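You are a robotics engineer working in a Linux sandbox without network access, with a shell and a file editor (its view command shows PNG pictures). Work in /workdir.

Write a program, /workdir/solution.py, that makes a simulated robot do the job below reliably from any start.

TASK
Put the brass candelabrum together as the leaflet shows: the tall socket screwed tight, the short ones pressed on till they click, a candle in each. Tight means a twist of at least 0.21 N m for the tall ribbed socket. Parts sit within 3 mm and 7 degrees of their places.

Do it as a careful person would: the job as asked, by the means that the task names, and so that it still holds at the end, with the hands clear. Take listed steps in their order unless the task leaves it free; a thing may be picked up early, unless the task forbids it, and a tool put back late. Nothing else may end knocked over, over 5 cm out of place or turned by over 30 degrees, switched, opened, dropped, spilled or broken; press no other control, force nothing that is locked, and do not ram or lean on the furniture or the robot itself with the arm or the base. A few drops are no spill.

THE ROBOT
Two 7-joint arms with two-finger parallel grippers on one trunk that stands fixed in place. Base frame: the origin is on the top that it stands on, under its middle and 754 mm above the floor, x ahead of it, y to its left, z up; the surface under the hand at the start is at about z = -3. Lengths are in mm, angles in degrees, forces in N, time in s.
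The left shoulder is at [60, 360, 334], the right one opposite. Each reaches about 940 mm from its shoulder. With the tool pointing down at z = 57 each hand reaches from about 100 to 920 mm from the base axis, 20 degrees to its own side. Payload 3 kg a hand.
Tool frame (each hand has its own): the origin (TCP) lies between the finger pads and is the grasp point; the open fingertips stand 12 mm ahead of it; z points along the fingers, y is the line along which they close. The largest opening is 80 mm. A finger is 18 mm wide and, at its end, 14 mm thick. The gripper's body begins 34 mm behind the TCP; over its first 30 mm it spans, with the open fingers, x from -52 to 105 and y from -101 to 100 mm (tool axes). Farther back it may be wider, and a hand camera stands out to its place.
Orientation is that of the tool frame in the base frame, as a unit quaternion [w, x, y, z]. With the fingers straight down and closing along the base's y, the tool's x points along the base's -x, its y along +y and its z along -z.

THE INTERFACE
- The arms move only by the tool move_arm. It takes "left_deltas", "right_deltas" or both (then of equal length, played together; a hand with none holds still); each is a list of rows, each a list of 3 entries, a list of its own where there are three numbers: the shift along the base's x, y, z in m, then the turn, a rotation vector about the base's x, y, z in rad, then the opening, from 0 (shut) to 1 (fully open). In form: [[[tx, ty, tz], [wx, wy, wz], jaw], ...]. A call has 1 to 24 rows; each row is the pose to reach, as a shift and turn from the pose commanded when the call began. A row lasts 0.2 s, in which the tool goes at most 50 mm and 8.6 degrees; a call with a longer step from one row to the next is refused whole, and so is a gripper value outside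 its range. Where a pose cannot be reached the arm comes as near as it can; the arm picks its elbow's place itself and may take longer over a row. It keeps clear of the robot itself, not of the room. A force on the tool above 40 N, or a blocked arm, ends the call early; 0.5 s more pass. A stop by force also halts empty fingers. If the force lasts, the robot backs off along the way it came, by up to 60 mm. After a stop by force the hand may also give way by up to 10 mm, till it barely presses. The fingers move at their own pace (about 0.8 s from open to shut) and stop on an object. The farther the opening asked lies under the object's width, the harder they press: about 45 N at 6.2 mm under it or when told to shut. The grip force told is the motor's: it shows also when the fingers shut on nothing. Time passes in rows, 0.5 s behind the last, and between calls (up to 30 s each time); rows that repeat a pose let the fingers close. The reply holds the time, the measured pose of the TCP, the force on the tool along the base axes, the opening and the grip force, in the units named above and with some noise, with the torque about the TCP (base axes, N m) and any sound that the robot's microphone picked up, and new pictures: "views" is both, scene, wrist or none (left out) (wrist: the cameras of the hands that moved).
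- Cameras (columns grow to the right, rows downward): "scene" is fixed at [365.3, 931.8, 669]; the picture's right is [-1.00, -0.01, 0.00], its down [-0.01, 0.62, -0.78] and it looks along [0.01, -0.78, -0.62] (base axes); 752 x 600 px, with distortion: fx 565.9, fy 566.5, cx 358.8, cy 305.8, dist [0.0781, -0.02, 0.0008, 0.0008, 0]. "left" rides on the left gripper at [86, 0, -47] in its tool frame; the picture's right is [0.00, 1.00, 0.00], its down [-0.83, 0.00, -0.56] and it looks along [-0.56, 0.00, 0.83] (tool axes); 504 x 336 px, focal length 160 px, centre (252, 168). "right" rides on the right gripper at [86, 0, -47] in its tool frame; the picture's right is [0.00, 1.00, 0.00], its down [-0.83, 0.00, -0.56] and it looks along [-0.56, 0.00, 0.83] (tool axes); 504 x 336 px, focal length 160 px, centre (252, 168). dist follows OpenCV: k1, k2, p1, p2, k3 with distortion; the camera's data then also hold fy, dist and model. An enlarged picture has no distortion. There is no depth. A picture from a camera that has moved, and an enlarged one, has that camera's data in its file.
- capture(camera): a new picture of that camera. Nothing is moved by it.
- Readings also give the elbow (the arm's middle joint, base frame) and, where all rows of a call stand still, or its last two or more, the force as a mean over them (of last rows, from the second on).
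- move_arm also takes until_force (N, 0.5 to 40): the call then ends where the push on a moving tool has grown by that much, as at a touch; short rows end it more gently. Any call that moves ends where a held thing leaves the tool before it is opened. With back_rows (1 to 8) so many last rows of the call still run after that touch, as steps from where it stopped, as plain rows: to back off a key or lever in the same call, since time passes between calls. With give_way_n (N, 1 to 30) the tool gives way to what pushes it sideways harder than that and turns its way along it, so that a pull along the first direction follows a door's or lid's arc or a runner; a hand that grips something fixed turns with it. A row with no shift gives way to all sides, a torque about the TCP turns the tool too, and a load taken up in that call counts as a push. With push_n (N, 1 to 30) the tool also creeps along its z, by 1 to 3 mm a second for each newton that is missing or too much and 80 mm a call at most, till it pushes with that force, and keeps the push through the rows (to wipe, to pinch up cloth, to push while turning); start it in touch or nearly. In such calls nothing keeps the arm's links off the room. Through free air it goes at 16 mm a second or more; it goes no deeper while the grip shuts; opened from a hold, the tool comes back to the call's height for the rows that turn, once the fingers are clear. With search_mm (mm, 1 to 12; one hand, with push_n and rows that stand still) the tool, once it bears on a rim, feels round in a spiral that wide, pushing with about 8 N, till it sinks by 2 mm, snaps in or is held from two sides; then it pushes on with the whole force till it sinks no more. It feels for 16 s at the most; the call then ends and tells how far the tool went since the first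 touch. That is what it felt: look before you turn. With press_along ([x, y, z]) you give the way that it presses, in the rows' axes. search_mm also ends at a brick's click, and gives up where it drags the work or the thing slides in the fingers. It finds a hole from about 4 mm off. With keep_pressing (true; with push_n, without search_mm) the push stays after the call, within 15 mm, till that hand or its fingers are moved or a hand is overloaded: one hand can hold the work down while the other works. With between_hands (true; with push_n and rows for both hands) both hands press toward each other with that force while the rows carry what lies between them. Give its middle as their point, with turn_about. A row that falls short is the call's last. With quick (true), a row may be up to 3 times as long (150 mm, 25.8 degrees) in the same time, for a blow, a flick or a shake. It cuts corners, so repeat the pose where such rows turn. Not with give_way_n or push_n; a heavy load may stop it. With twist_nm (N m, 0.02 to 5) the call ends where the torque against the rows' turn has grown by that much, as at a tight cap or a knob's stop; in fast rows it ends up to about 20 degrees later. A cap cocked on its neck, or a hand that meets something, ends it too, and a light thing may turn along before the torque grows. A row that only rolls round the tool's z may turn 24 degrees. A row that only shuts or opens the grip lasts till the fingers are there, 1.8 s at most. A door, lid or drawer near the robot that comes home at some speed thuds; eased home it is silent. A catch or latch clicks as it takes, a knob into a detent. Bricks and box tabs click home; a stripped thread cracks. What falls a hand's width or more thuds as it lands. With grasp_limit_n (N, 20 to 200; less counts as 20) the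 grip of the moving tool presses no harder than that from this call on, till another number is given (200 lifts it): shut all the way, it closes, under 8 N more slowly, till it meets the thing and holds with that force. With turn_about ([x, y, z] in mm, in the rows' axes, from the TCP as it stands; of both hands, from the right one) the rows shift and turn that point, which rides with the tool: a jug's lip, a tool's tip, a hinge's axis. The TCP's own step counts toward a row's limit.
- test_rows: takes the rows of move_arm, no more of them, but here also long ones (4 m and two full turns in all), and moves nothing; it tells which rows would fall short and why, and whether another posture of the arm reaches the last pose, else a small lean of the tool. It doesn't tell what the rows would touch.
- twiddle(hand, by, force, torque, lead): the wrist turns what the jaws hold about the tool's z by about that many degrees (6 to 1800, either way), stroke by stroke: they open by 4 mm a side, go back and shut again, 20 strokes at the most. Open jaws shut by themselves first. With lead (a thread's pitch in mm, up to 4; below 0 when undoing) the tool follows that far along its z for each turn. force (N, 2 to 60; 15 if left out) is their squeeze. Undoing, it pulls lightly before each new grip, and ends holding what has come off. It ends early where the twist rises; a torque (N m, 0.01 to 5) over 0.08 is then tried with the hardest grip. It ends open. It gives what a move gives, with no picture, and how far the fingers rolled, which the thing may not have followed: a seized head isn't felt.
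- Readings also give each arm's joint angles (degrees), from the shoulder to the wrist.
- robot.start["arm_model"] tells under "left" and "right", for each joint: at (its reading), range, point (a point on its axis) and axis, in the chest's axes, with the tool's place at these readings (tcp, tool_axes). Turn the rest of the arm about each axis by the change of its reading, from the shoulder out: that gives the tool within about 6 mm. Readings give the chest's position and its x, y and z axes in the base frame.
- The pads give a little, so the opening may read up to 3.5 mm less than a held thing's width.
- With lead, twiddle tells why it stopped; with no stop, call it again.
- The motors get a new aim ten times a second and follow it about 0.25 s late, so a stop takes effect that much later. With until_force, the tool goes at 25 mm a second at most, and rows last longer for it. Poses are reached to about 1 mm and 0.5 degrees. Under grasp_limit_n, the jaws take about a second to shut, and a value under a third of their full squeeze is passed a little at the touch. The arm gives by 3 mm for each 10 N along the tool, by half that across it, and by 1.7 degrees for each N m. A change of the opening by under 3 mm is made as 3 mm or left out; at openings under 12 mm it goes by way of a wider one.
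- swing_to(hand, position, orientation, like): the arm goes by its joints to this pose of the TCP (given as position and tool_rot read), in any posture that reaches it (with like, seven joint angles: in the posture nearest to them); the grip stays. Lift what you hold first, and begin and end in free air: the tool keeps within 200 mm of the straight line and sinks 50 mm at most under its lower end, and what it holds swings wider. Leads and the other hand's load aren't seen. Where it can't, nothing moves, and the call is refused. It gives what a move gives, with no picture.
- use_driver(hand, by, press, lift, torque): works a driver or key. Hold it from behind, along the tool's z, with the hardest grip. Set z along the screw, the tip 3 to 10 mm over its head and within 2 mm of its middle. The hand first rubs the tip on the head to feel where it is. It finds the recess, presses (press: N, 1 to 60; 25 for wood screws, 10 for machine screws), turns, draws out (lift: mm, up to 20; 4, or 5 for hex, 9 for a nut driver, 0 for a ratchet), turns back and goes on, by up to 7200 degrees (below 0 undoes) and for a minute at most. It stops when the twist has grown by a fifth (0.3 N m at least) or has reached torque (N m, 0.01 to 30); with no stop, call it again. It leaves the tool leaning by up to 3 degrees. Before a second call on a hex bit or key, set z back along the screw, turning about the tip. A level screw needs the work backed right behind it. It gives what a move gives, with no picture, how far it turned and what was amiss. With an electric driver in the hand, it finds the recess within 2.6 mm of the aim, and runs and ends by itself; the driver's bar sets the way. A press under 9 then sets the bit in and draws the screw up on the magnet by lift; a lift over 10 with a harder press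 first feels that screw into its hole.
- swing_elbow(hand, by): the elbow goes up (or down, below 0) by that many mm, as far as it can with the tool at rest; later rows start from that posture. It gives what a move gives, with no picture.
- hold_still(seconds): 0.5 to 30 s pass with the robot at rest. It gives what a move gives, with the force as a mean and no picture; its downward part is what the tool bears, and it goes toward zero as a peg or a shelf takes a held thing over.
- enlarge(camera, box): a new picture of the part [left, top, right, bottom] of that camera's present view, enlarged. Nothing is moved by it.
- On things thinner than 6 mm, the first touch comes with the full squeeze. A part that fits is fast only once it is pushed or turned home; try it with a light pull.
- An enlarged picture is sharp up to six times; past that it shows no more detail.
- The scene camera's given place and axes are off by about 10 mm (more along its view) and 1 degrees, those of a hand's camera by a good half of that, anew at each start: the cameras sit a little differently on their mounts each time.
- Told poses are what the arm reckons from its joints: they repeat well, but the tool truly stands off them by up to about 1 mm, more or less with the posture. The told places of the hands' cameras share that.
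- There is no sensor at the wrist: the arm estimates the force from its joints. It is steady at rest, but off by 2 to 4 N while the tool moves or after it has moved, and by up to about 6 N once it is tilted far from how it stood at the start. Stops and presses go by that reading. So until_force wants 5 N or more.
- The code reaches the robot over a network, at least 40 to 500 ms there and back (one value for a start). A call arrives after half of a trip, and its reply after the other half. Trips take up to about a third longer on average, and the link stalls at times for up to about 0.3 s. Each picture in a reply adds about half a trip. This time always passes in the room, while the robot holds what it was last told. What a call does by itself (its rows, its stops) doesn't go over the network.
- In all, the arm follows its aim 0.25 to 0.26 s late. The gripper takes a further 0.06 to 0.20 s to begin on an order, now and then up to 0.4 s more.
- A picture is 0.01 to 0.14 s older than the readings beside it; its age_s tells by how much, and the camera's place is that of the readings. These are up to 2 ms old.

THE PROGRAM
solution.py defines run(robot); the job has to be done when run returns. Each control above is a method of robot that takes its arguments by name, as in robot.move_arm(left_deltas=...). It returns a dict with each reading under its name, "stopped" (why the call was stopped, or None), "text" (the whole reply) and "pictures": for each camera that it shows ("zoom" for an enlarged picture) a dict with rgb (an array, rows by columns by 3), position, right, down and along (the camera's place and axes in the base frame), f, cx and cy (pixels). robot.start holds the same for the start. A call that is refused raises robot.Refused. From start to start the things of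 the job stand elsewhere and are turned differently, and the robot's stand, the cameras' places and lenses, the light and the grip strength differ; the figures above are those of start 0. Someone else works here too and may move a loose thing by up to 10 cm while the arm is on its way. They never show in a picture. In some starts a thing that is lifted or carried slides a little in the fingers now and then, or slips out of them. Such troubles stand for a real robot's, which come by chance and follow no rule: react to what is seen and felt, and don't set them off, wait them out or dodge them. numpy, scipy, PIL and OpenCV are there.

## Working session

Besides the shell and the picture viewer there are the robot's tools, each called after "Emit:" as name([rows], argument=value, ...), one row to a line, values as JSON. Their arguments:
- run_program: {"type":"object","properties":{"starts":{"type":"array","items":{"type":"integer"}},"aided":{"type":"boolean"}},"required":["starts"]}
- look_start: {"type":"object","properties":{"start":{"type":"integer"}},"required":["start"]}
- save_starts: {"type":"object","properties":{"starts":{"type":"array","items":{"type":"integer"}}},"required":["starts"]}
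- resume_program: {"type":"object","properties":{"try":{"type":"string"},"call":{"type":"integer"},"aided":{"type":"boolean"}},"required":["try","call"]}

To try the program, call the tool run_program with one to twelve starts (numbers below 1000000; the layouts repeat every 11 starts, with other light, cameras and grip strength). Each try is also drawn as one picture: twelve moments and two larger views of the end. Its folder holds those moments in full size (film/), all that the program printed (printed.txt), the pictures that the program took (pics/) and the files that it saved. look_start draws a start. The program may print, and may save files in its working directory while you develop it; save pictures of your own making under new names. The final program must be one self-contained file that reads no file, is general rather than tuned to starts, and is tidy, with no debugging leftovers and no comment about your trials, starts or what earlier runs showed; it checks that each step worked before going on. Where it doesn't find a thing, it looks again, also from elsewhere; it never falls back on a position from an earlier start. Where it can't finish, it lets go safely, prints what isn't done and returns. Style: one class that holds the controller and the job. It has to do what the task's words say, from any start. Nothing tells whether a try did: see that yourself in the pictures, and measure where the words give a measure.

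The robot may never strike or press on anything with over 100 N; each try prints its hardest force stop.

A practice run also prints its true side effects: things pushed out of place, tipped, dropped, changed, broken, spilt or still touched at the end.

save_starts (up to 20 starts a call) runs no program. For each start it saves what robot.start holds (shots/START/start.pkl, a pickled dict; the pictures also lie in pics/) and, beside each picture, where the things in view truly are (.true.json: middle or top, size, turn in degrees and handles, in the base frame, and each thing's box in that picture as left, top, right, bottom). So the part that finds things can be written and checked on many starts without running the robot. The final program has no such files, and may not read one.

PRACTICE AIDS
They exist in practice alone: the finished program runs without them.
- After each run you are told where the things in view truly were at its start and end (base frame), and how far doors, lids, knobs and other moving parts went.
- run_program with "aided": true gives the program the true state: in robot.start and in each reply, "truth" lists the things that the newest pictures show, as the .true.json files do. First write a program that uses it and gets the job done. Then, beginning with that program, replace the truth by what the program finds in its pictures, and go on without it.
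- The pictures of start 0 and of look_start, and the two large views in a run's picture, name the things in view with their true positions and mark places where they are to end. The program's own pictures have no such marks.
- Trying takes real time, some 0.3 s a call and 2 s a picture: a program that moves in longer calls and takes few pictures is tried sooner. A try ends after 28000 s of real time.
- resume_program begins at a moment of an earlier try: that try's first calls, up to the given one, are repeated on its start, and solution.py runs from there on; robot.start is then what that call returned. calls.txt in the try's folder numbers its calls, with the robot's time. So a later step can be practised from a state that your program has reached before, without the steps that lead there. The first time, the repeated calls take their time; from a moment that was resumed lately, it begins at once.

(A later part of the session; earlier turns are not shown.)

View /workdir/v/a.png

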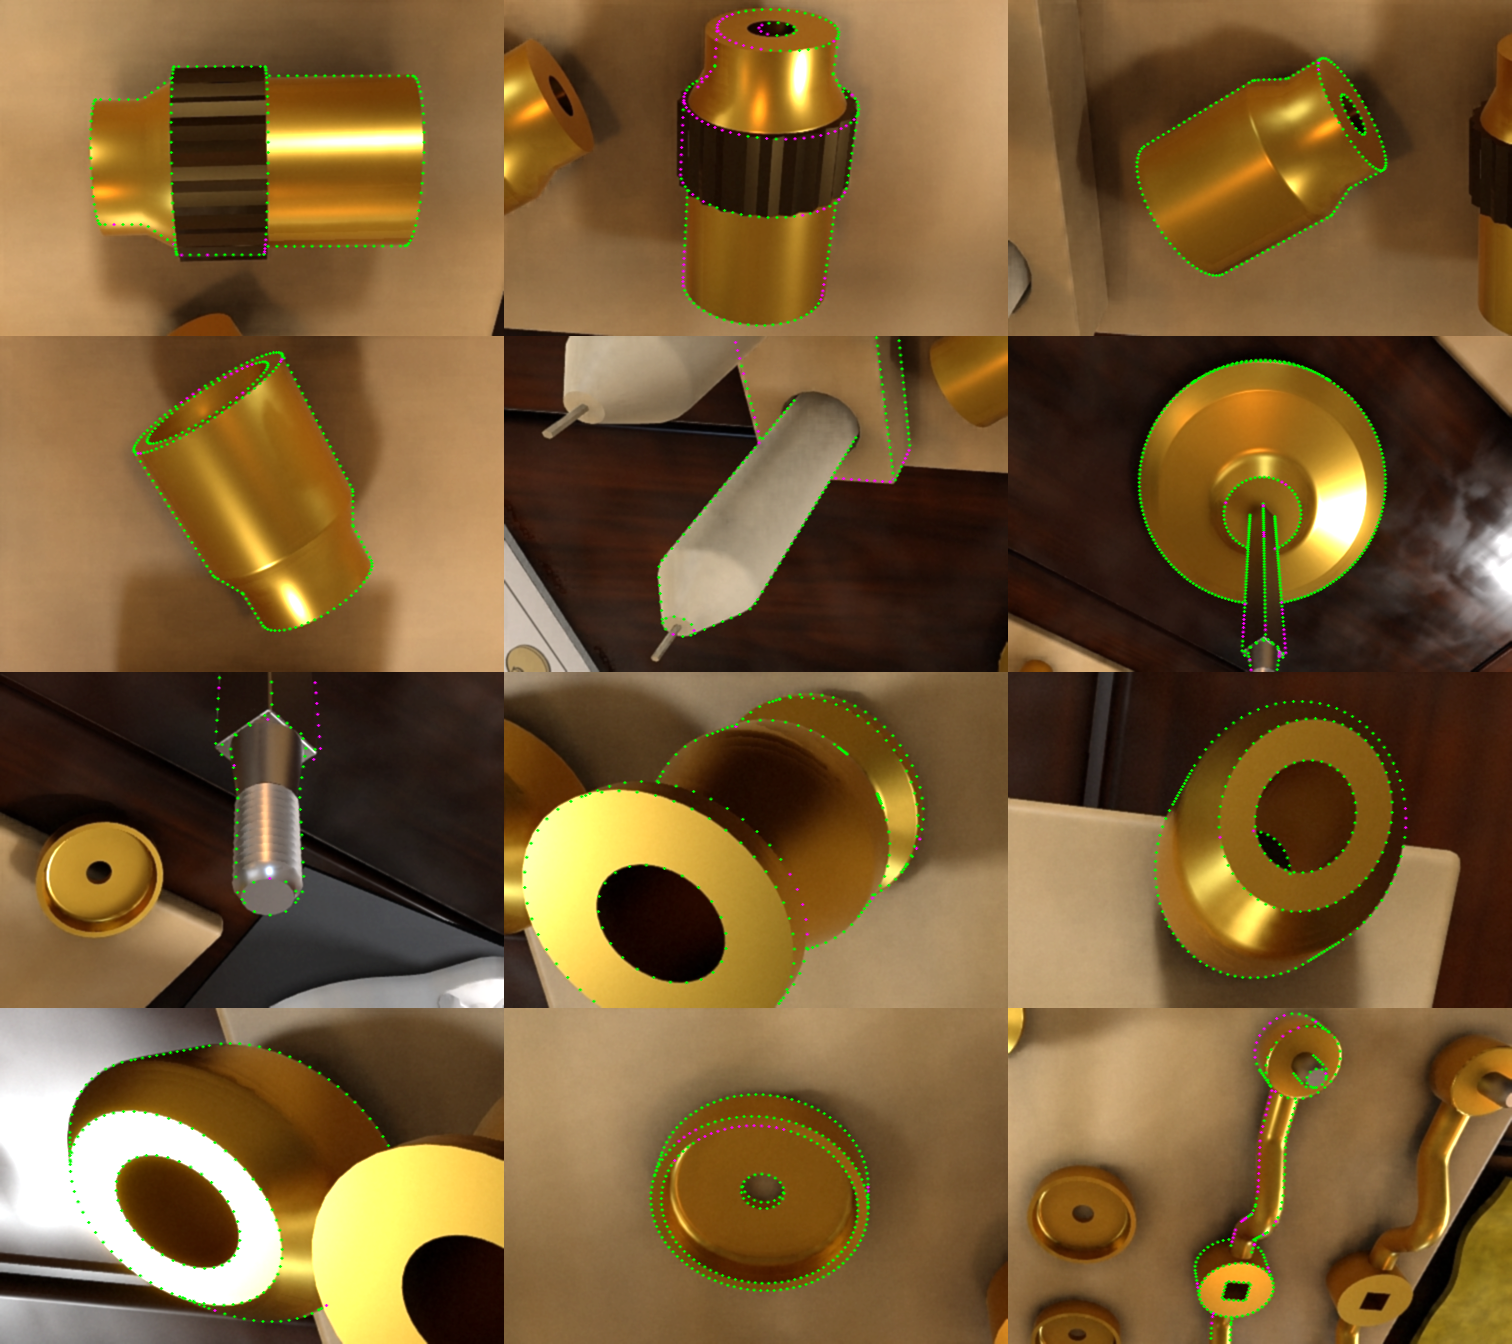

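```bash
cd /workdir && ls && wc -l src/* dev/*.py && cat src/a_head.py src/b_shapes.py
```

```text
build.py
dev
mont.py
pics
runs
shots
solution.py
src
start0
v
   69 src/a_head.py
  143 src/b_shapes.py
  118 src/c_vision.py
   58 dev/cal.py
   16 dev/cal2.py
   24 dev/cal3.py
    9 dev/data.py
   28 dev/ikid.py
   52 dev/meas.py
   13 dev/orth.py
  328 dev/sol.py
   64 dev/x.py
  922 total
"""Puts the brass candelabrum together with two arms and their hand cameras.

Lengths are in mm, angles in degrees, forces in N; poses are 4 x 4 matrices in the base frame.
"""
from functools import lru_cache
from itertools import product
from types import SimpleNamespace as Record

import cv2
import numpy as np
from scipy import ndimage
from scipy.spatial.transform import Rotation

cv2.setNumThreads(1)

# ---------------------------------------------------------------------------------- geometry

X, Y, Z = np.eye(3)


def unit(v):
    return v / np.maximum(np.linalg.norm(v, axis=-1, keepdims=True), 1e-9)


def frame(place=(0, 0, 0), axes=np.eye(3)):
    pose = np.eye(4)
    pose[:3, :3], pose[:3, 3] = axes, place
    return pose


def turn(axis, angle):
    return frame(axes=Rotation.from_rotvec(np.radians(angle) * axis).as_matrix())


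def inverse(pose):
    return np.linalg.inv(pose)


def carry(pose, points):
    return points @ pose[:3, :3].T + pose[:3, 3]


def shifted(pose, by):
    return frame(by) @ pose


def nudged(pose, twist):
    """The pose after a shift and a turn (rotation vector) about its own origin, in base axes."""
    return frame(pose[:3, 3] + twist[:3], Rotation.from_rotvec(twist[3:]).as_matrix() @ pose[:3, :3])


def twist_between(a, b):
    return np.r_[b[:3, 3] - a[:3, 3], Rotation.from_matrix(b[:3, :3] @ a[:3, :3].T).as_rotvec()]


def angle_between(a, b):
    return np.degrees(np.arccos(np.clip(np.sum(unit(a) * unit(b), -1), -1, 1)))


def heading(v):
    return np.degrees(np.arctan2(v[1], v[0]))


def spaced(a, b, step):
    """Points from a to b, each in the middle of a piece at most step long."""
    count = max(1, int(np.ceil(np.linalg.norm(np.subtract(b, a)) / step)))
    return a + np.outer((np.arange(count) + 0.5) / count, np.subtract(b, a))


# ------------------------------------------------------------------------------------ shapes
# A thing's own frame stands in the middle of its underside, with z up.


def box(low, high, pose=np.eye(4)):
    low, high = np.array(low, float), np.array(high, float)
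    return pose @ frame((low + high) / 2), np.abs(high - low) / 2


def shape(*profiles, at=None, boxes=(), rods=(), lines=()):
    """Turned bodies (radius, height pairs, standing at x = at), boxes, round rods and drawn lines."""
    lathes = [(x * X, tuple(profile)) for x, profile in zip(at or [0] * len(profiles), profiles)]
    extremes = [o + (s * r, s * r, z) for o, profile in lathes for r, z in profile for s in (-1, 1)]
    extremes += [carry(pose, half * s) for pose, half in boxes for s in product((-1, 1), repeat=3)]
    low, high = np.min(extremes, 0), np.max(extremes, 0)
    return Record(lathes=lathes, boxes=boxes, rods=rods, lines=lines, middle=(low + high) / 2,
                  half=(high - low) / 2, height=high[2], radius=high[1])


TUBE = np.array([(16, 0, 8), (27, 0, 8.5), (41, 0, 21), (48, 0, 23.3), (55, 0, 21), (70, 0, 8.5), (88, 0, 8)])
SQUARE_HOLE = np.array([(5.3, 5.3, 16), (-5.3, 5.3, 16), (-5.3, -5.3, 16), (5.3, -5.3, 16)])
BOSS = [(0, 0), (12, 0), (12, 16), (4, 16), (4, 27.5), (2.6, 29.5), (0, 29.5)]
SHAPES = {
    "foot": shape([(0, 0), (75, 0), (75, 3), (63, 9), (32, 17), (22, 30), (0, 30)],
                  [(0, 151), (5, 151), (4, 160), (4, 173), (3, 175), (0, 175)],
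                  boxes=[box((-5, -5, 30), (5, 5, 151))]),
    "column": shape([(7.7, 0), (18.7, 0), (18.7, 4.5), (12.5, 9), (17.5, 21), (17.5, 35), (11, 61), (16, 66),
                     (16, 70), (7.7, 70), (7.7, 0)]),
    "arm": shape([(5.3, 0), (16, 0), (16, 16), (5.3, 16)], BOSS, BOSS, at=(0, -100, 100),
                 rods=[(a * (s, 1, 1), b * (s, 1, 1), 4.5) for a, b in zip(TUBE, TUBE[1:]) for s in (-1, 1)],
                 lines=list(zip(SQUARE_HOLE, np.roll(SQUARE_HOLE, 1, 0)))),
    "ball": shape([(7.7, 0), (12, 0), (18, 7), (18, 23), (12, 30), (7.7, 30), (7.7, 0)]),
    "pan": shape([(4.4, 0), (21.5, 0), (21.5, 9), (19, 9), (19, 3), (4.4, 3), (4.4, 0)]),
    "tall socket": shape([(0, 12), (4, 12), (4, 0), (11, 0), (11, 8), (15, 14), (16.5, 14), (16.5, 29), (15, 29), (15, 56),
                          (12.5, 56), (11, 52), (11, 34), (0, 34)]),
    "short socket": shape([(0, 12), (4, 12), (4, 0), (11, 0), (11, 8), (15, 14), (15, 40), (12.5, 40), (11, 36), (11, 18),
                           (0, 18)]),
    "candle": shape([(0, 0), (10.5, 0), (10.5, 88), (2.5, 100), (0, 100)]),
    "tray": shape(boxes=[box((-135, -135, 0), (135, 135, 10))]),
    "rack": shape(boxes=[box((-125, -20, 0), (125, 20, 20))]),
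    "leaflet": shape(boxes=[box((0, -210, 0), (2, 210, 297), turn(Y, 35))]),
}


@lru_cache(None)
def distance_table(profile):
    """Signed distances to a profile, in cells of 0.25 mm that begin 60 mm under the origin."""
    points = np.array(profile, float)
    solid = np.zeros((int(points[:, 1].max() + 120) * 4, int(points[:, 0].max() + 60) * 4), np.uint8)
    cv2.fillPoly(solid, [np.round((points + (0, 60)) * 4).astype(np.int32)], 1)
    outside, inside = (cv2.distanceTransform(m, cv2.DIST_L2, cv2.DIST_MASK_PRECISE) for m in (1 - solid, solid))
    return (outside - np.maximum(inside - 1, 0)) / 4


def rod_distance(points, a, b):
    along = np.clip((points - a) @ (b - a) / max((b - a) @ (b - a), 1e-9), 0, 1)
    return np.linalg.norm(points - a - along[..., None] * (b - a), axis=-1)


def distance(form, points):
    """Signed distance from points (in its own frame) to a shape."""
    nearest = np.full(points.shape[:-1], np.inf)
    for origin, profile in form.lathes:
        table, p = distance_table(profile), points - origin
        column = np.minimum(np.hypot(p[..., 0], p[..., 1]) * 4 + 0.5, table.shape[1] - 1).astype(int)
        row = np.clip((p[..., 2] + 60) * 4 + 0.5, 0, table.shape[0] - 1).astype(int)
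        nearest = np.minimum(nearest, table[row, column])
    for pose, half in form.boxes:
        out = np.abs((points - pose[:3, 3]) @ pose[:3, :3]) - half
        nearest = np.minimum(nearest, np.linalg.norm(np.maximum(out, 0), axis=-1) + np.minimum(out.max(-1), 0))
    for a, b, radius in form.rods:
        nearest = np.minimum(nearest, rod_distance(points, a, b) - radius)
    return nearest


def lathe_edges(profile, eye, step):
    """Rims and outlines that a turned body may show to an eye, as runs of (points, tangents)."""
    corners = np.array(profile, float)
    along = unit(np.diff(corners, axis=0))
    normals = along[:, ::-1] * (1, -1)
    away, bearing = max(np.hypot(eye[0], eye[1]), 1e-6), np.arctan2(eye[1], eye[0])
    for i, ((r, z), normal) in enumerate(zip(corners, normals)):
        if i or profile[0] == profile[-1]:
            angles = np.linspace(-np.pi, np.pi, max(10, int(2 * np.pi * r / step)), endpoint=False)
            before, after = (n[0] * (away * np.cos(angles) - r) + n[1] * (eye[2] - z) > 0
                             for n in (normals[i - 1], normal))
            sharp, convex = normals[i - 1] @ normal < 0.77, along[i - 1] @ normal > 0
            if convex:
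                angles = angles[before | after if sharp else before ^ after] + bearing
                c, s = np.cos(angles), np.sin(angles)
                yield np.c_[r * c, r * s, z + 0 * c], np.c_[-s, c, 0 * c]
        if normal[0] > 0.05:
            cosine = (r - normal[1] * (eye[2] - z) / normal[0]) / away
            for side in (-1, 1) if abs(cosine) < 1 else ():
                angle = bearing + side * np.arccos(cosine)
                plane = np.array([(np.cos(angle), np.sin(angle), 0), Z])
                yield straight_edge(corners[i] @ plane, corners[i + 1] @ plane, step)


def straight_edge(a, b, step):
    points = spaced(a, b, step)
    return points, np.tile(unit(np.subtract(b, a)), (len(points), 1))


def edges(form, eye, step):
    """Points and tangents of all edges of a shape for an eye, hidden or not, in the shape's frame."""
    runs = [(p + origin, t) for origin, profile in form.lathes for p, t in lathe_edges(profile, eye - origin, step)]
    runs += [straight_edge(a, b, step) for a, b in form.lines]
    for a, b, radius in form.rods:
        aside = radius * unit(np.cross(b - a, eye - a))
        runs += [straight_edge(a + s * aside, b + s * aside, step) for s in (-1, 1)]
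    for (pose, half), axis, signs in product(form.boxes, range(3), product((-1, 1), repeat=2)):
        ends = [carry(pose, half * np.roll((s, *signs), axis)) for s in (-1, 1)]
        if np.max((eye - ends[0]) @ pose[:3, :3] * np.roll((0, *signs), axis)) > 0:
            runs.append(straight_edge(*ends, step))
    return tuple(np.concatenate(part) for part in zip(*runs))


def thing(kind, pose):
    return Record(kind=kind, form=SHAPES[kind], pose=pose, score=0.0)


def middle(item):
    return carry(item.pose, item.form.middle)


def hidden(points, eye, things):
    """Which of the points have one of the things between them and the eye."""
    covered = np.zeros(len(points), bool)
    rays, lengths = unit(eye - points), np.linalg.norm(eye - points, axis=1)
    for item in things:
        start = (points - item.pose[:3, 3]) @ item.pose[:3, :3]
        way = rays @ item.pose[:3, :3] + 1e-9
        low, high = ((item.form.middle + s * item.form.half - start) / way for s in (-1, 1))
        near = np.maximum(np.minimum(low, high).max(1), 1.0)
        far = np.minimum(np.maximum(low, high).min(1), lengths)
        test = np.flatnonzero((far > near) & ~covered)
        if len(test):
            steps = np.linspace(near[test], far[test], 28, axis=1)
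            covered[test] = distance(item.form, start[test, None] + steps[..., None] * way[test, None]).min(1) < -0.3
    return covered
```

```bash
cd /workdir && cat src/c_vision.py && cat build.py && cat dev/x.py && cat dev/data.py && cat dev/meas.py && cat dev/ikid.py | head -60
```

```text
# ------------------------------------------------------------------------------------ vision
# A view is a picture with its camera's pose, its lens and the hand that stands in its way.

OPPONENT = np.array([(0.35, 0, 1), (0.45, 0.8, -1), (0.2, -0.8, 0)], np.float32)
SAMPLES = np.linspace(-1, 1, 33)


def project(view, points):
    """Column and row of each point, and whether it falls into the picture."""
    local = (points - view.pose[:3, 3]) @ view.pose[:3, :3]
    scale = view.f / np.maximum(local[..., 2], 1.0)
    u, v = view.cx - 0.5 + local[..., 0] * scale, view.cy - 0.5 + local[..., 1] * scale
    rows, columns = view.rgb.shape[:2]
    return u, v, (local[..., 2] > 20) & (u > 1) & (u < columns - 2) & (v > 1) & (v < rows - 2)


def colours(view, points):
    u, v, _ = project(view, points)
    maps = (m.reshape(len(m), -1).astype(np.float32) for m in (u, v))
    found = cv2.remap(view.rgb, *maps, cv2.INTER_LINEAR, borderMode=cv2.BORDER_REPLICATE)
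    return found.reshape(points.shape).astype(np.float32)


def scan_edges(item, view, others, reach, within=None):
    """Looks across each visible edge of a thing for steps in the picture, up to reach mm either way.

    Gives the edge points, their normals and pixel sizes, and the offsets and strengths of the steps.
    """
    eye = view.pose[:3, 3]
    focus = middle(item) if within is None else within[0]
    size = np.linalg.norm(item.form.half) if within is None else within[1]
    step = max(3.5 * np.linalg.norm(focus - eye) / view.f, min(size / 22, 2.5))
    points, tangents = edges(item.form, carry(inverse(item.pose), eye), step)
    points, tangents = carry(item.pose, points), tangents @ item.pose[:3, :3].T
    keep = project(view, points)[2]
    if within is not None:
        keep &= np.linalg.norm(points - within[0], axis=1) < within[1]
    points, tangents = points[keep], tangents[keep]
    keep = ~hidden(points, eye, [item] + [o for o in list(others) + view.blinds if o is not item])
    points, tangents = points[keep], tangents[keep]
    if len(points) < 6:
        return None
    normals = unit(np.cross(points - eye, tangents))
    pixel = (points - eye) @ view.pose[:3, 2] / view.f
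    offsets = np.maximum(1.15 * reach, 9 * pixel)[:, None] * SAMPLES
    across = points[:, None] + offsets[..., None] * normals[:, None]
    slide = (1.5 * pixel[:, None] * tangents)[:, None]
    shades = sum(colours(view, across + k * slide) for k in (-1, 0, 1)) @ OPPONENT / 3
    change = np.linalg.norm(shades[:, 4:] + shades[:, 3:-1] - shades[:, 1:-3] - shades[:, :-4], axis=2) / 2
    faint = np.hypot(0.04 * (shades[..., 0].mean(1, keepdims=True) + 15), 3 * np.percentile(change, 20))
    left, here, right = change[:, :-2], change[:, 1:-1], change[:, 2:]
    strength = np.where((here >= left) & (here > right), here ** 3 / (here ** 3 + faint ** 3), 0)
    fraction = np.clip((right - left) / np.maximum(2 * (2 * here - left - right), 1e-6), -0.5, 0.5)
    places = offsets[:, 3:-3] + fraction * (offsets[:, 1:2] - offsets[:, :1])
    best = np.argsort(-strength, axis=1)[:, :4]
    return Record(points=points, normals=normals, pixel=pixel, places=np.take_along_axis(places, best, 1),
                  strength=np.take_along_axis(strength, best, 1))


def joined(scans):
    return Record(**{key: np.concatenate([vars(scan)[key] for scan in scans]) for key in vars(scans[0])})


def slopes(scan, origin):
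    """How far each edge point moves along its normal for a twist about origin."""
    return np.c_[scan.normals, np.cross(scan.points - origin, scan.normals)]


def support(scan, moved=0.0, width=None):
    """For each edge point, how well a step in the picture bears it out (0 to 1)."""
    width = np.hypot(0.8 * scan.pixel, 0.25)[:, None] if width is None else width
    miss = (scan.places - np.asarray(moved)[..., None]) / width
    return (scan.strength * np.exp(-miss ** 2 / 2)).max(-1)


def settle(scan, jacobian, spread, change, drift, widths):
    """The change of the unknowns that lays the edges on the steps; drift + change is held within spread."""
    for width in widths:
        blur = np.hypot(np.hypot(0.7 * scan.pixel, 0.15), width)[:, None]
        miss = scan.places - (jacobian @ change)[:, None]
        weights = scan.strength * np.exp(-(miss / blur) ** 2 / 2)
        weights /= (weights.sum(1, keepdims=True) + 0.15) * 4 * blur ** 2
        scaled = jacobian * spread
        normal = (scaled.T * weights.sum(1)) @ scaled + np.eye(len(spread))
        change = spread * np.linalg.solve(normal, scaled.T @ (weights * scan.places).sum(1) - drift / spread)
    return change


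def fit(group, views, others=(), reach=(3.0, 1.0), shift=(5, 5, 5), tilt=(0, 0, 0), within=None):
    """Moves a group of things as one, so that its edges lie on those in the views.

    shift (mm) and tilt (degrees) are how far off it may be along and about the base axes.
    Returns the share of its edges that the pictures bear out.
    """
    spread = np.maximum(np.r_[shift, np.radians(tilt)], 1e-6)
    drift, score = np.zeros(6), 0.0
    for far in reach:
        scans = [scan_edges(item, view, list(others) + list(group), far, within) for item in group for view in views]
        scans = [scan for scan in scans if scan]
        if not scans:
            return 0.0
        scan, origin = joined(scans), middle(group[0]) if within is None else within[0]
        jacobian, change = slopes(scan, origin), np.zeros(6)
        if far == reach[0] and len(reach) > 1:
            grid = np.array(list(product(*(np.linspace(-1, 1, 7 if s > far / 4 else 1, endpoint=True) * (s > far / 4)
                                           * min(0.75 * far, 2 * s) for s in shift))))
            some = Record(**{key: value[::1 + len(jacobian) // 250] for key, value in vars(scan).items()})
            change[:3] = grid[np.argmax(support(some, grid @ some.normals.T, far / 6).mean(1)
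                                        - 0.01 * np.sum((grid / spread[:3]) ** 2, axis=1))]
        change = settle(scan, jacobian, spread, change, drift, far * np.array([0.3, 0.25, 0.2, 0.15, 0.1, 0.05, 0]))
        motion = nudged(frame(origin), change) @ frame(-origin)
        for item in group:
            item.pose = motion @ item.pose
        drift += change
        score = support(scan, jacobian @ change).mean()
    return score


import glob,sys
s=''.join(open(f).read() for f in sorted(glob.glob('/workdir/src/[a-y]_*.py'))).rstrip()+'\n'
open('/workdir/dev/sol.py','w').write(s)
for extra in sys.argv[1:]: s+='\n\n'+open(extra).read()
open('/workdir/solution.py','w').write(s)
import numpy as np, json, time, pickle, os
from scipy.spatial.transform import Rotation as Rot
def q2R(q): return Rot.from_quat([q[1],q[2],q[3],q[0]]).as_matrix()
def R2q(R):
    x,y,z,w=Rot.from_matrix(R).as_quat(); return [w,x,y,z]
def rz(a): return Rot.from_euler('z',a,degrees=True).as_matrix()
def ry(a): return Rot.from_euler('y',a,degrees=True).as_matrix()
def rx(a): return Rot.from_euler('x',a,degrees=True).as_matrix()
DOWN=np.diag([-1.,1,-1])
class X:
    def __init__(s,robot):
        s.r=robot; s.last=dict(robot.start); s.log=[]; s.pics=[]
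        s.cmd={h:s.pose(h) for h in('left','right')}
        s.jaw={h:(1.0 if robot.start[h+'_grasp_force']<3 and robot.start[h+'_opening']>78 else 0.0 if robot.start[h+'_grasp_force']>=3 else robot.start[h+'_opening']/80) for h in('left','right')}
    def pose(s,h): return np.array(s.last[h+'_position']),q2R(s.last[h+'_tool_rot'])
    def call(s,name,**k):
        t=time.time(); r=getattr(s.r,name)(**k); s.last.update(r)
        e={a:b for a,b in r.items() if not a.startswith(('left_','right_','chest')) and a not in('text','truth','pictures','time_s','stopped') and 'times;' not in a and 'allow' not in a}
        if e: print('   >>',name,e)
        s.log.append((name,k,{a:b for a,b in r.items() if a!='pictures'},time.time()-t)); return r
    def move(s,h,p=None,R=None,jaw=None,step=40,turn=8,hold=0,say=False,**k):
        p0,R0=s.cmd[h]
        p=p0 if p is None else np.array(p,float); R=R0 if R is None else R
        if jaw is not None: s.jaw[h]=jaw
        w=Rot.from_matrix(R@R0.T).as_rotvec(); d=p-p0
        n=max(1,int(np.ceil(max(np.linalg.norm(d)/step,np.degrees(np.linalg.norm(w))/turn))))
        i=0
        while i<n:
            m=min(n-i,24-hold)
            rows=[[list(d*j/n/1000),list(w*j/n),s.jaw[h]] for j in range(1,m+1)]
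            i+=m
            if i==n: rows+=[rows[-1]]*hold
            r=s.call('move_arm',**{h+'_deltas':rows},**k)
            if say: print(r['text'])
            if r['stopped']:
                print('STOP',r['stopped']); s.cmd[h]=s.pose(h); return r
        s.cmd[h]=(p,R)
        if 'push_n' in k or 'short' in r['text']: s.cmd[h]=s.pose(h)
        return r
    def st(s,h,tag=''):
        p,R=s.pose(h); c,Rc=s.cmd[h]
        print(tag,len(s.log),'t%.1f'%s.last['time_s'],p,'err',(p-c).round(2),np.degrees(Rot.from_matrix(R@Rc.T).as_rotvec()).round(2),'F',s.last[h+'_force'],'T',s.last[h+'_ft_torque'],'o',s.last[h+'_opening'],s.last[h+'_grasp_force'],'q',s.last[h+'_joint angles'],'rt%.1f'%s.log[-1][3])
    def snap(s,h,tag='',at=None,zoom=1):
        if at is None: r=s.call('capture',camera=h); pic=r['pictures'][h]
        else:
            p,R=s.pose(h); C=np.array([[0,1,0],[-.8264,0,-.563],[-.563,0,.8264]])
            v=C@(R.T@(np.array(at)-p)-[86,0,-47]); u=252+160.3*v[0]/v[2]; w=168+160.3*v[1]/v[2]
            a,b=252/zoom,168/zoom
            u=np.clip(u,a,504-a); w=np.clip(w,b,336-b)
            r=s.call('enlarge',camera=h,box=[int(round(x)) for x in(u-a,w-b,u+a,w+b)]); pic=r['pictures']['zoom']
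        pic=dict(pic,tag=tag,hand=h,truth=r.get('truth'),call=len(s.log))
        if h!='scene': pic.update(pose=s.pose(h),q=s.last[h+'_joint angles'],opening=s.last[h+'_opening'])
        s.pics.append(pic); return pic
    def save(s): pickle.dump(dict(log=s.log,pics=s.pics,start=s.r.start),open('data.pkl','wb'))
    def mosaic(s,h,tag=''):
        tiles=[];tr=[]
        for j in range(2):
            row=[]
            for i in range(3):
                r=s.call('enlarge',camera=h,box=[168*i,112*j,168*i+168,112*j+112]); row.append(r['pictures']['zoom']); tr+=r.get('truth') or []
            tiles.append(row)
        pic=dict(tiles[0][0],rgb=np.vstack([np.hstack([t['rgb'] for t in row]) for row in tiles]),tag=tag,hand=h,truth=tr,pose=s.pose(h),q=s.last[h+'_joint angles'],opening=s.last[h+'_opening'],
           tiles=[{k:v for k,v in t.items() if k!='rgb'} for row in tiles for t in row])
        s.pics.append(pic); return pic
import pickle,numpy as np
def load(s): return pickle.load(open(f'/workdir/runs/00{4 if s in(0,1,4) else 5}_start{s}/data.pkl','rb'))
def truth(d):
    T={}
    for t in d['start']['truth']+[t for p in d['pics'] for t in p['truth'] or []]: T[(t['name'],tuple(t['centre']))]=t
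    out=[]
    for t in T.values():
        if not any(o['name']==t['name'] and np.linalg.norm(np.subtract(o['centre'],t['centre']))<5 for o in out): out.append(t)
    return out
import sys; sys.path.insert(0,'/workdir/dev'); sys.path.insert(0,'/workdir')
import pickle, mont
from sol import *
import sol
np.set_printoptions(precision=2,suppress=True,linewidth=200)
CAL={'left':np.array([-1.68,-0.63,0.31,2.93,0.75,-0.32]),'right':np.array([-1.65,-0.6,1.0,0.6,-1.0,2.2])}
def mk(p,cal=None):
    x=(cal or CAL)[p['hand']]; A=np.array([p['right'],p['down'],p['along']]).T
    return Record(rgb=cv2.GaussianBlur(p['rgb'],(0,0),.8),f=p['f'],cx=p['cx'],cy=p['cy'],pose=frame(p['position']+A@x[:3],A@Rotation.from_rotvec(x[3:6]/300).as_matrix()),blinds=[],raw=p)
def draw(view,group,others=(),scale=1,crop=None):
    im=cv2.resize(np.clip(view.rgb*1.4,0,255).astype(np.uint8),None,fx=scale,fy=scale,interpolation=cv2.INTER_CUBIC)
    for it in group:
        s=scan_edges(it,view,list(others)+list(group),1.0)
        if not s: continue
        u,v,_=project(view,s.points); g=support(s)
        for a,b,c in zip(u,v,g): cv2.circle(im,(int(((a+.5)*scale-.5)*16),int(((b+.5)*scale-.5)*16)),14,(0,255,0) if c>.4 else (255,0,255),-1,cv2.LINE_AA,4)
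    return im
def run(n): return pickle.load(open(f'/workdir/runs/{n}/data.pkl','rb'))
def refine(item,views,others=(),tilt=(2,2,0),within=None,rounds=4):
    """optimise the profile vertices together with the pose"""
    for k in range(rounds):
        sc=fit([item],views,others,reach=(2.5,1.2),tilt=tilt,within=within)
        f=item.form; scan=joined([s for s in(scan_edges(item,v,others,2.0,within) for v in views) if s])
        L=carry(inverse(item.pose),scan.points); N=scan.normals@item.pose[:3,:3]
        profs=list(dict.fromkeys(p for _,p in f.lathes)); keys=[(j,a,v) for j,p in enumerate(profs) for a in(0,1) for v in sorted({c[a] for c in p}) if v!=0]
        Jp=np.zeros((len(L),len(keys)))
        for o,p in f.lathes:
            j=profs.index(p); q=L-o; r=np.hypot(q[:,0],q[:,1]); rz=np.c_[r,q[:,2]]; n=np.c_[(N[:,:2]*q[:,:2]).sum(1)/np.maximum(r,1e-6),N[:,2]]; done=np.zeros(len(L),bool)
            for a,b in zip(np.array(p,float),np.array(p[1:],float)):
                t=np.clip((rz-a)@(b-a)/((b-a)@(b-a)),0,1); on=(np.linalg.norm(rz-a-t[:,None]*(b-a),axis=1)<1e-3)&~done; done|=on
                for c,w in((a,1-t),(b,t)):
                    for ax in(0,1):
                        if c[ax]!=0: Jp[on,keys.index((j,ax,c[ax]))]+=(w*n[:,ax])[on]
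        J=np.c_[slopes(scan,item.pose[:3,3]),Jp]; spread=np.r_[3,3,3,np.radians(tilt)+1e-6,np.full(len(keys),1.0)]
        ch=settle(scan,J,spread,np.zeros(len(spread)),np.zeros(len(spread)),[.8,.6,.5,.4,.3,.2,.1,0,0] if k<2 else [.2,.1,0,0])
        item.pose=nudged(item.pose,ch[:6]); D=dict(zip(keys,ch[6:]))
        new=[[tuple(round(float(c[a]+D.get((profs.index(p),a,c[a]),0)),2) for a in(0,1)) for c in p] for o,p in f.lathes]
        item.form=shape(*new,at=[o[0] for o,_ in f.lathes],boxes=f.boxes,rods=f.rods,lines=f.lines)
    print(item.kind,'%.2f'%sc,item.pose[:3,3],item.pose[:3,2],'yaw %.1f'%heading(item.pose[:3,0]),list(dict.fromkeys(tuple(n) for n in new)))
def lying(kind,c,yaw): return thing(kind,frame(c)@turn(Z,yaw)@turn(Y,90)@frame(-SHAPES[kind].middle))
if __name__=='__main__':
    d=run('006_start8'); V=[mk(p) for p in d['pics']]; tag=lambda *t:[v for v in V if v.raw['tag'] in t]
    ims=[]
    t=lying('tall socket',(253,-68,25),89); refine(t,tag('tall')); ims+=[draw(v,[t]) for v in tag('tall')[:2]]
    t=lying('short socket',(310,-72,24),32); refine(t,tag('short'),tilt=(3,3,3)); ims+=[draw(v,[t]) for v in tag('short')[1:3]]
    t=thing('candle',frame((371,-52,8.8))); rack=thing('rack',frame((360,-156,8.8))@turn(Z,-96)); refine(t,tag('candle'),[rack]); ims+=[draw(v,[t,rack]) for v in tag('candle')[1:2]]
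    t=thing('foot',frame((263,109,-1.2))@turn(Z,-109)); refine(t,tag('foot','stem'),tilt=(0,0,3)); ims+=[draw(v,[t]) for v in tag('foot','stem')[2:4]]
    c=thing('column',frame((262,530,8.8))); refine(c,tag('column')); ims+=[draw(v,[c]) for v in tag('column')[1:2]]
    t=thing('ball',frame((202,529,8.8))); refine(t,tag('ball'),[c]); ims+=[draw(v,[t],[c]) for v in tag('ball')[:2]]
    t=thing('pan',frame((295,449,8.8))); refine(t,tag('pan'),[c]); ims+=[draw(v,[t]) for v in tag('pan')[1:2]]
    t=thing('arm',frame((360,417,8.8))@turn(Z,-96)); refine(t,tag('arm','peg'),tilt=(1,1,2)); ims+=[draw(v,[t]) for v in tag('arm')[1:2]]
    mont.mont(ims,'/workdir/v/a.png',3)
import sys; sys.path.insert(0,'/workdir/dev')
from data import *; from x import *
import glob
np.set_printoptions(precision=0,suppress=True,linewidth=200)
def chain(m,q):
    R=np.eye(3); t=np.array([0,0,334.]); pts=[];ax=[]
    for k in range(7):
        p=np.array(m['point'][k]); a=np.array(m['axis'][k]); pts.append(R@p+t); ax.append(R@a)
        Rk=Rot.from_rotvec(a*np.radians(q[k]-m['at'][k])).as_matrix(); t=t+R@(p-Rk@p); R=R@Rk
    return np.array(pts),np.array(ax),R@m['tcp']+t,R@np.array(m['tool_axes']).T
for f in ['003_start6','004_start0','006_start8','007_start8']:
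    d=pickle.load(open(f'/workdir/runs/{f}/data.pkl','rb')); last=d['start']; errs=[]
    for name,k,r,_ in d['log']:
        if name!='move_arm': continue
        h='left' if 'left_deltas' in k else 'right'; m=d['start']['arm_model'][h]
        q0=np.array(last[h+'_joint angles']); q1=np.array(r[h+'_joint angles']); last=r
        _,_,p0,R0=chain(m,q0); q=q0.copy(); mx=0
        for t,w,_ in k[h+'_deltas']:
            pt=p0+np.array(t)*1000; Rt=Rot.from_rotvec(w).as_matrix()@R0
            for it in range(5):
                P,A,p,R=chain(m,q); J=np.vstack([np.cross(A,p-P).T/1000,A.T])
                e=np.r_[(pt-p)/1000,Rot.from_matrix(Rt@R.T).as_rotvec()]
                q=q+np.degrees(J.T@np.linalg.solve(J@J.T+1e-5*np.eye(6),e))
            mx=max(mx,q[3])
        if np.abs(q1-q0).max()>15:
            errs.append(np.abs(q-q1).max())
            if f<'005': print(h[0],len(k[h+'_deltas']),q0,q1,'pred-real',q-q1,'%.0f'%mx)
    print(f,np.array(errs))
```

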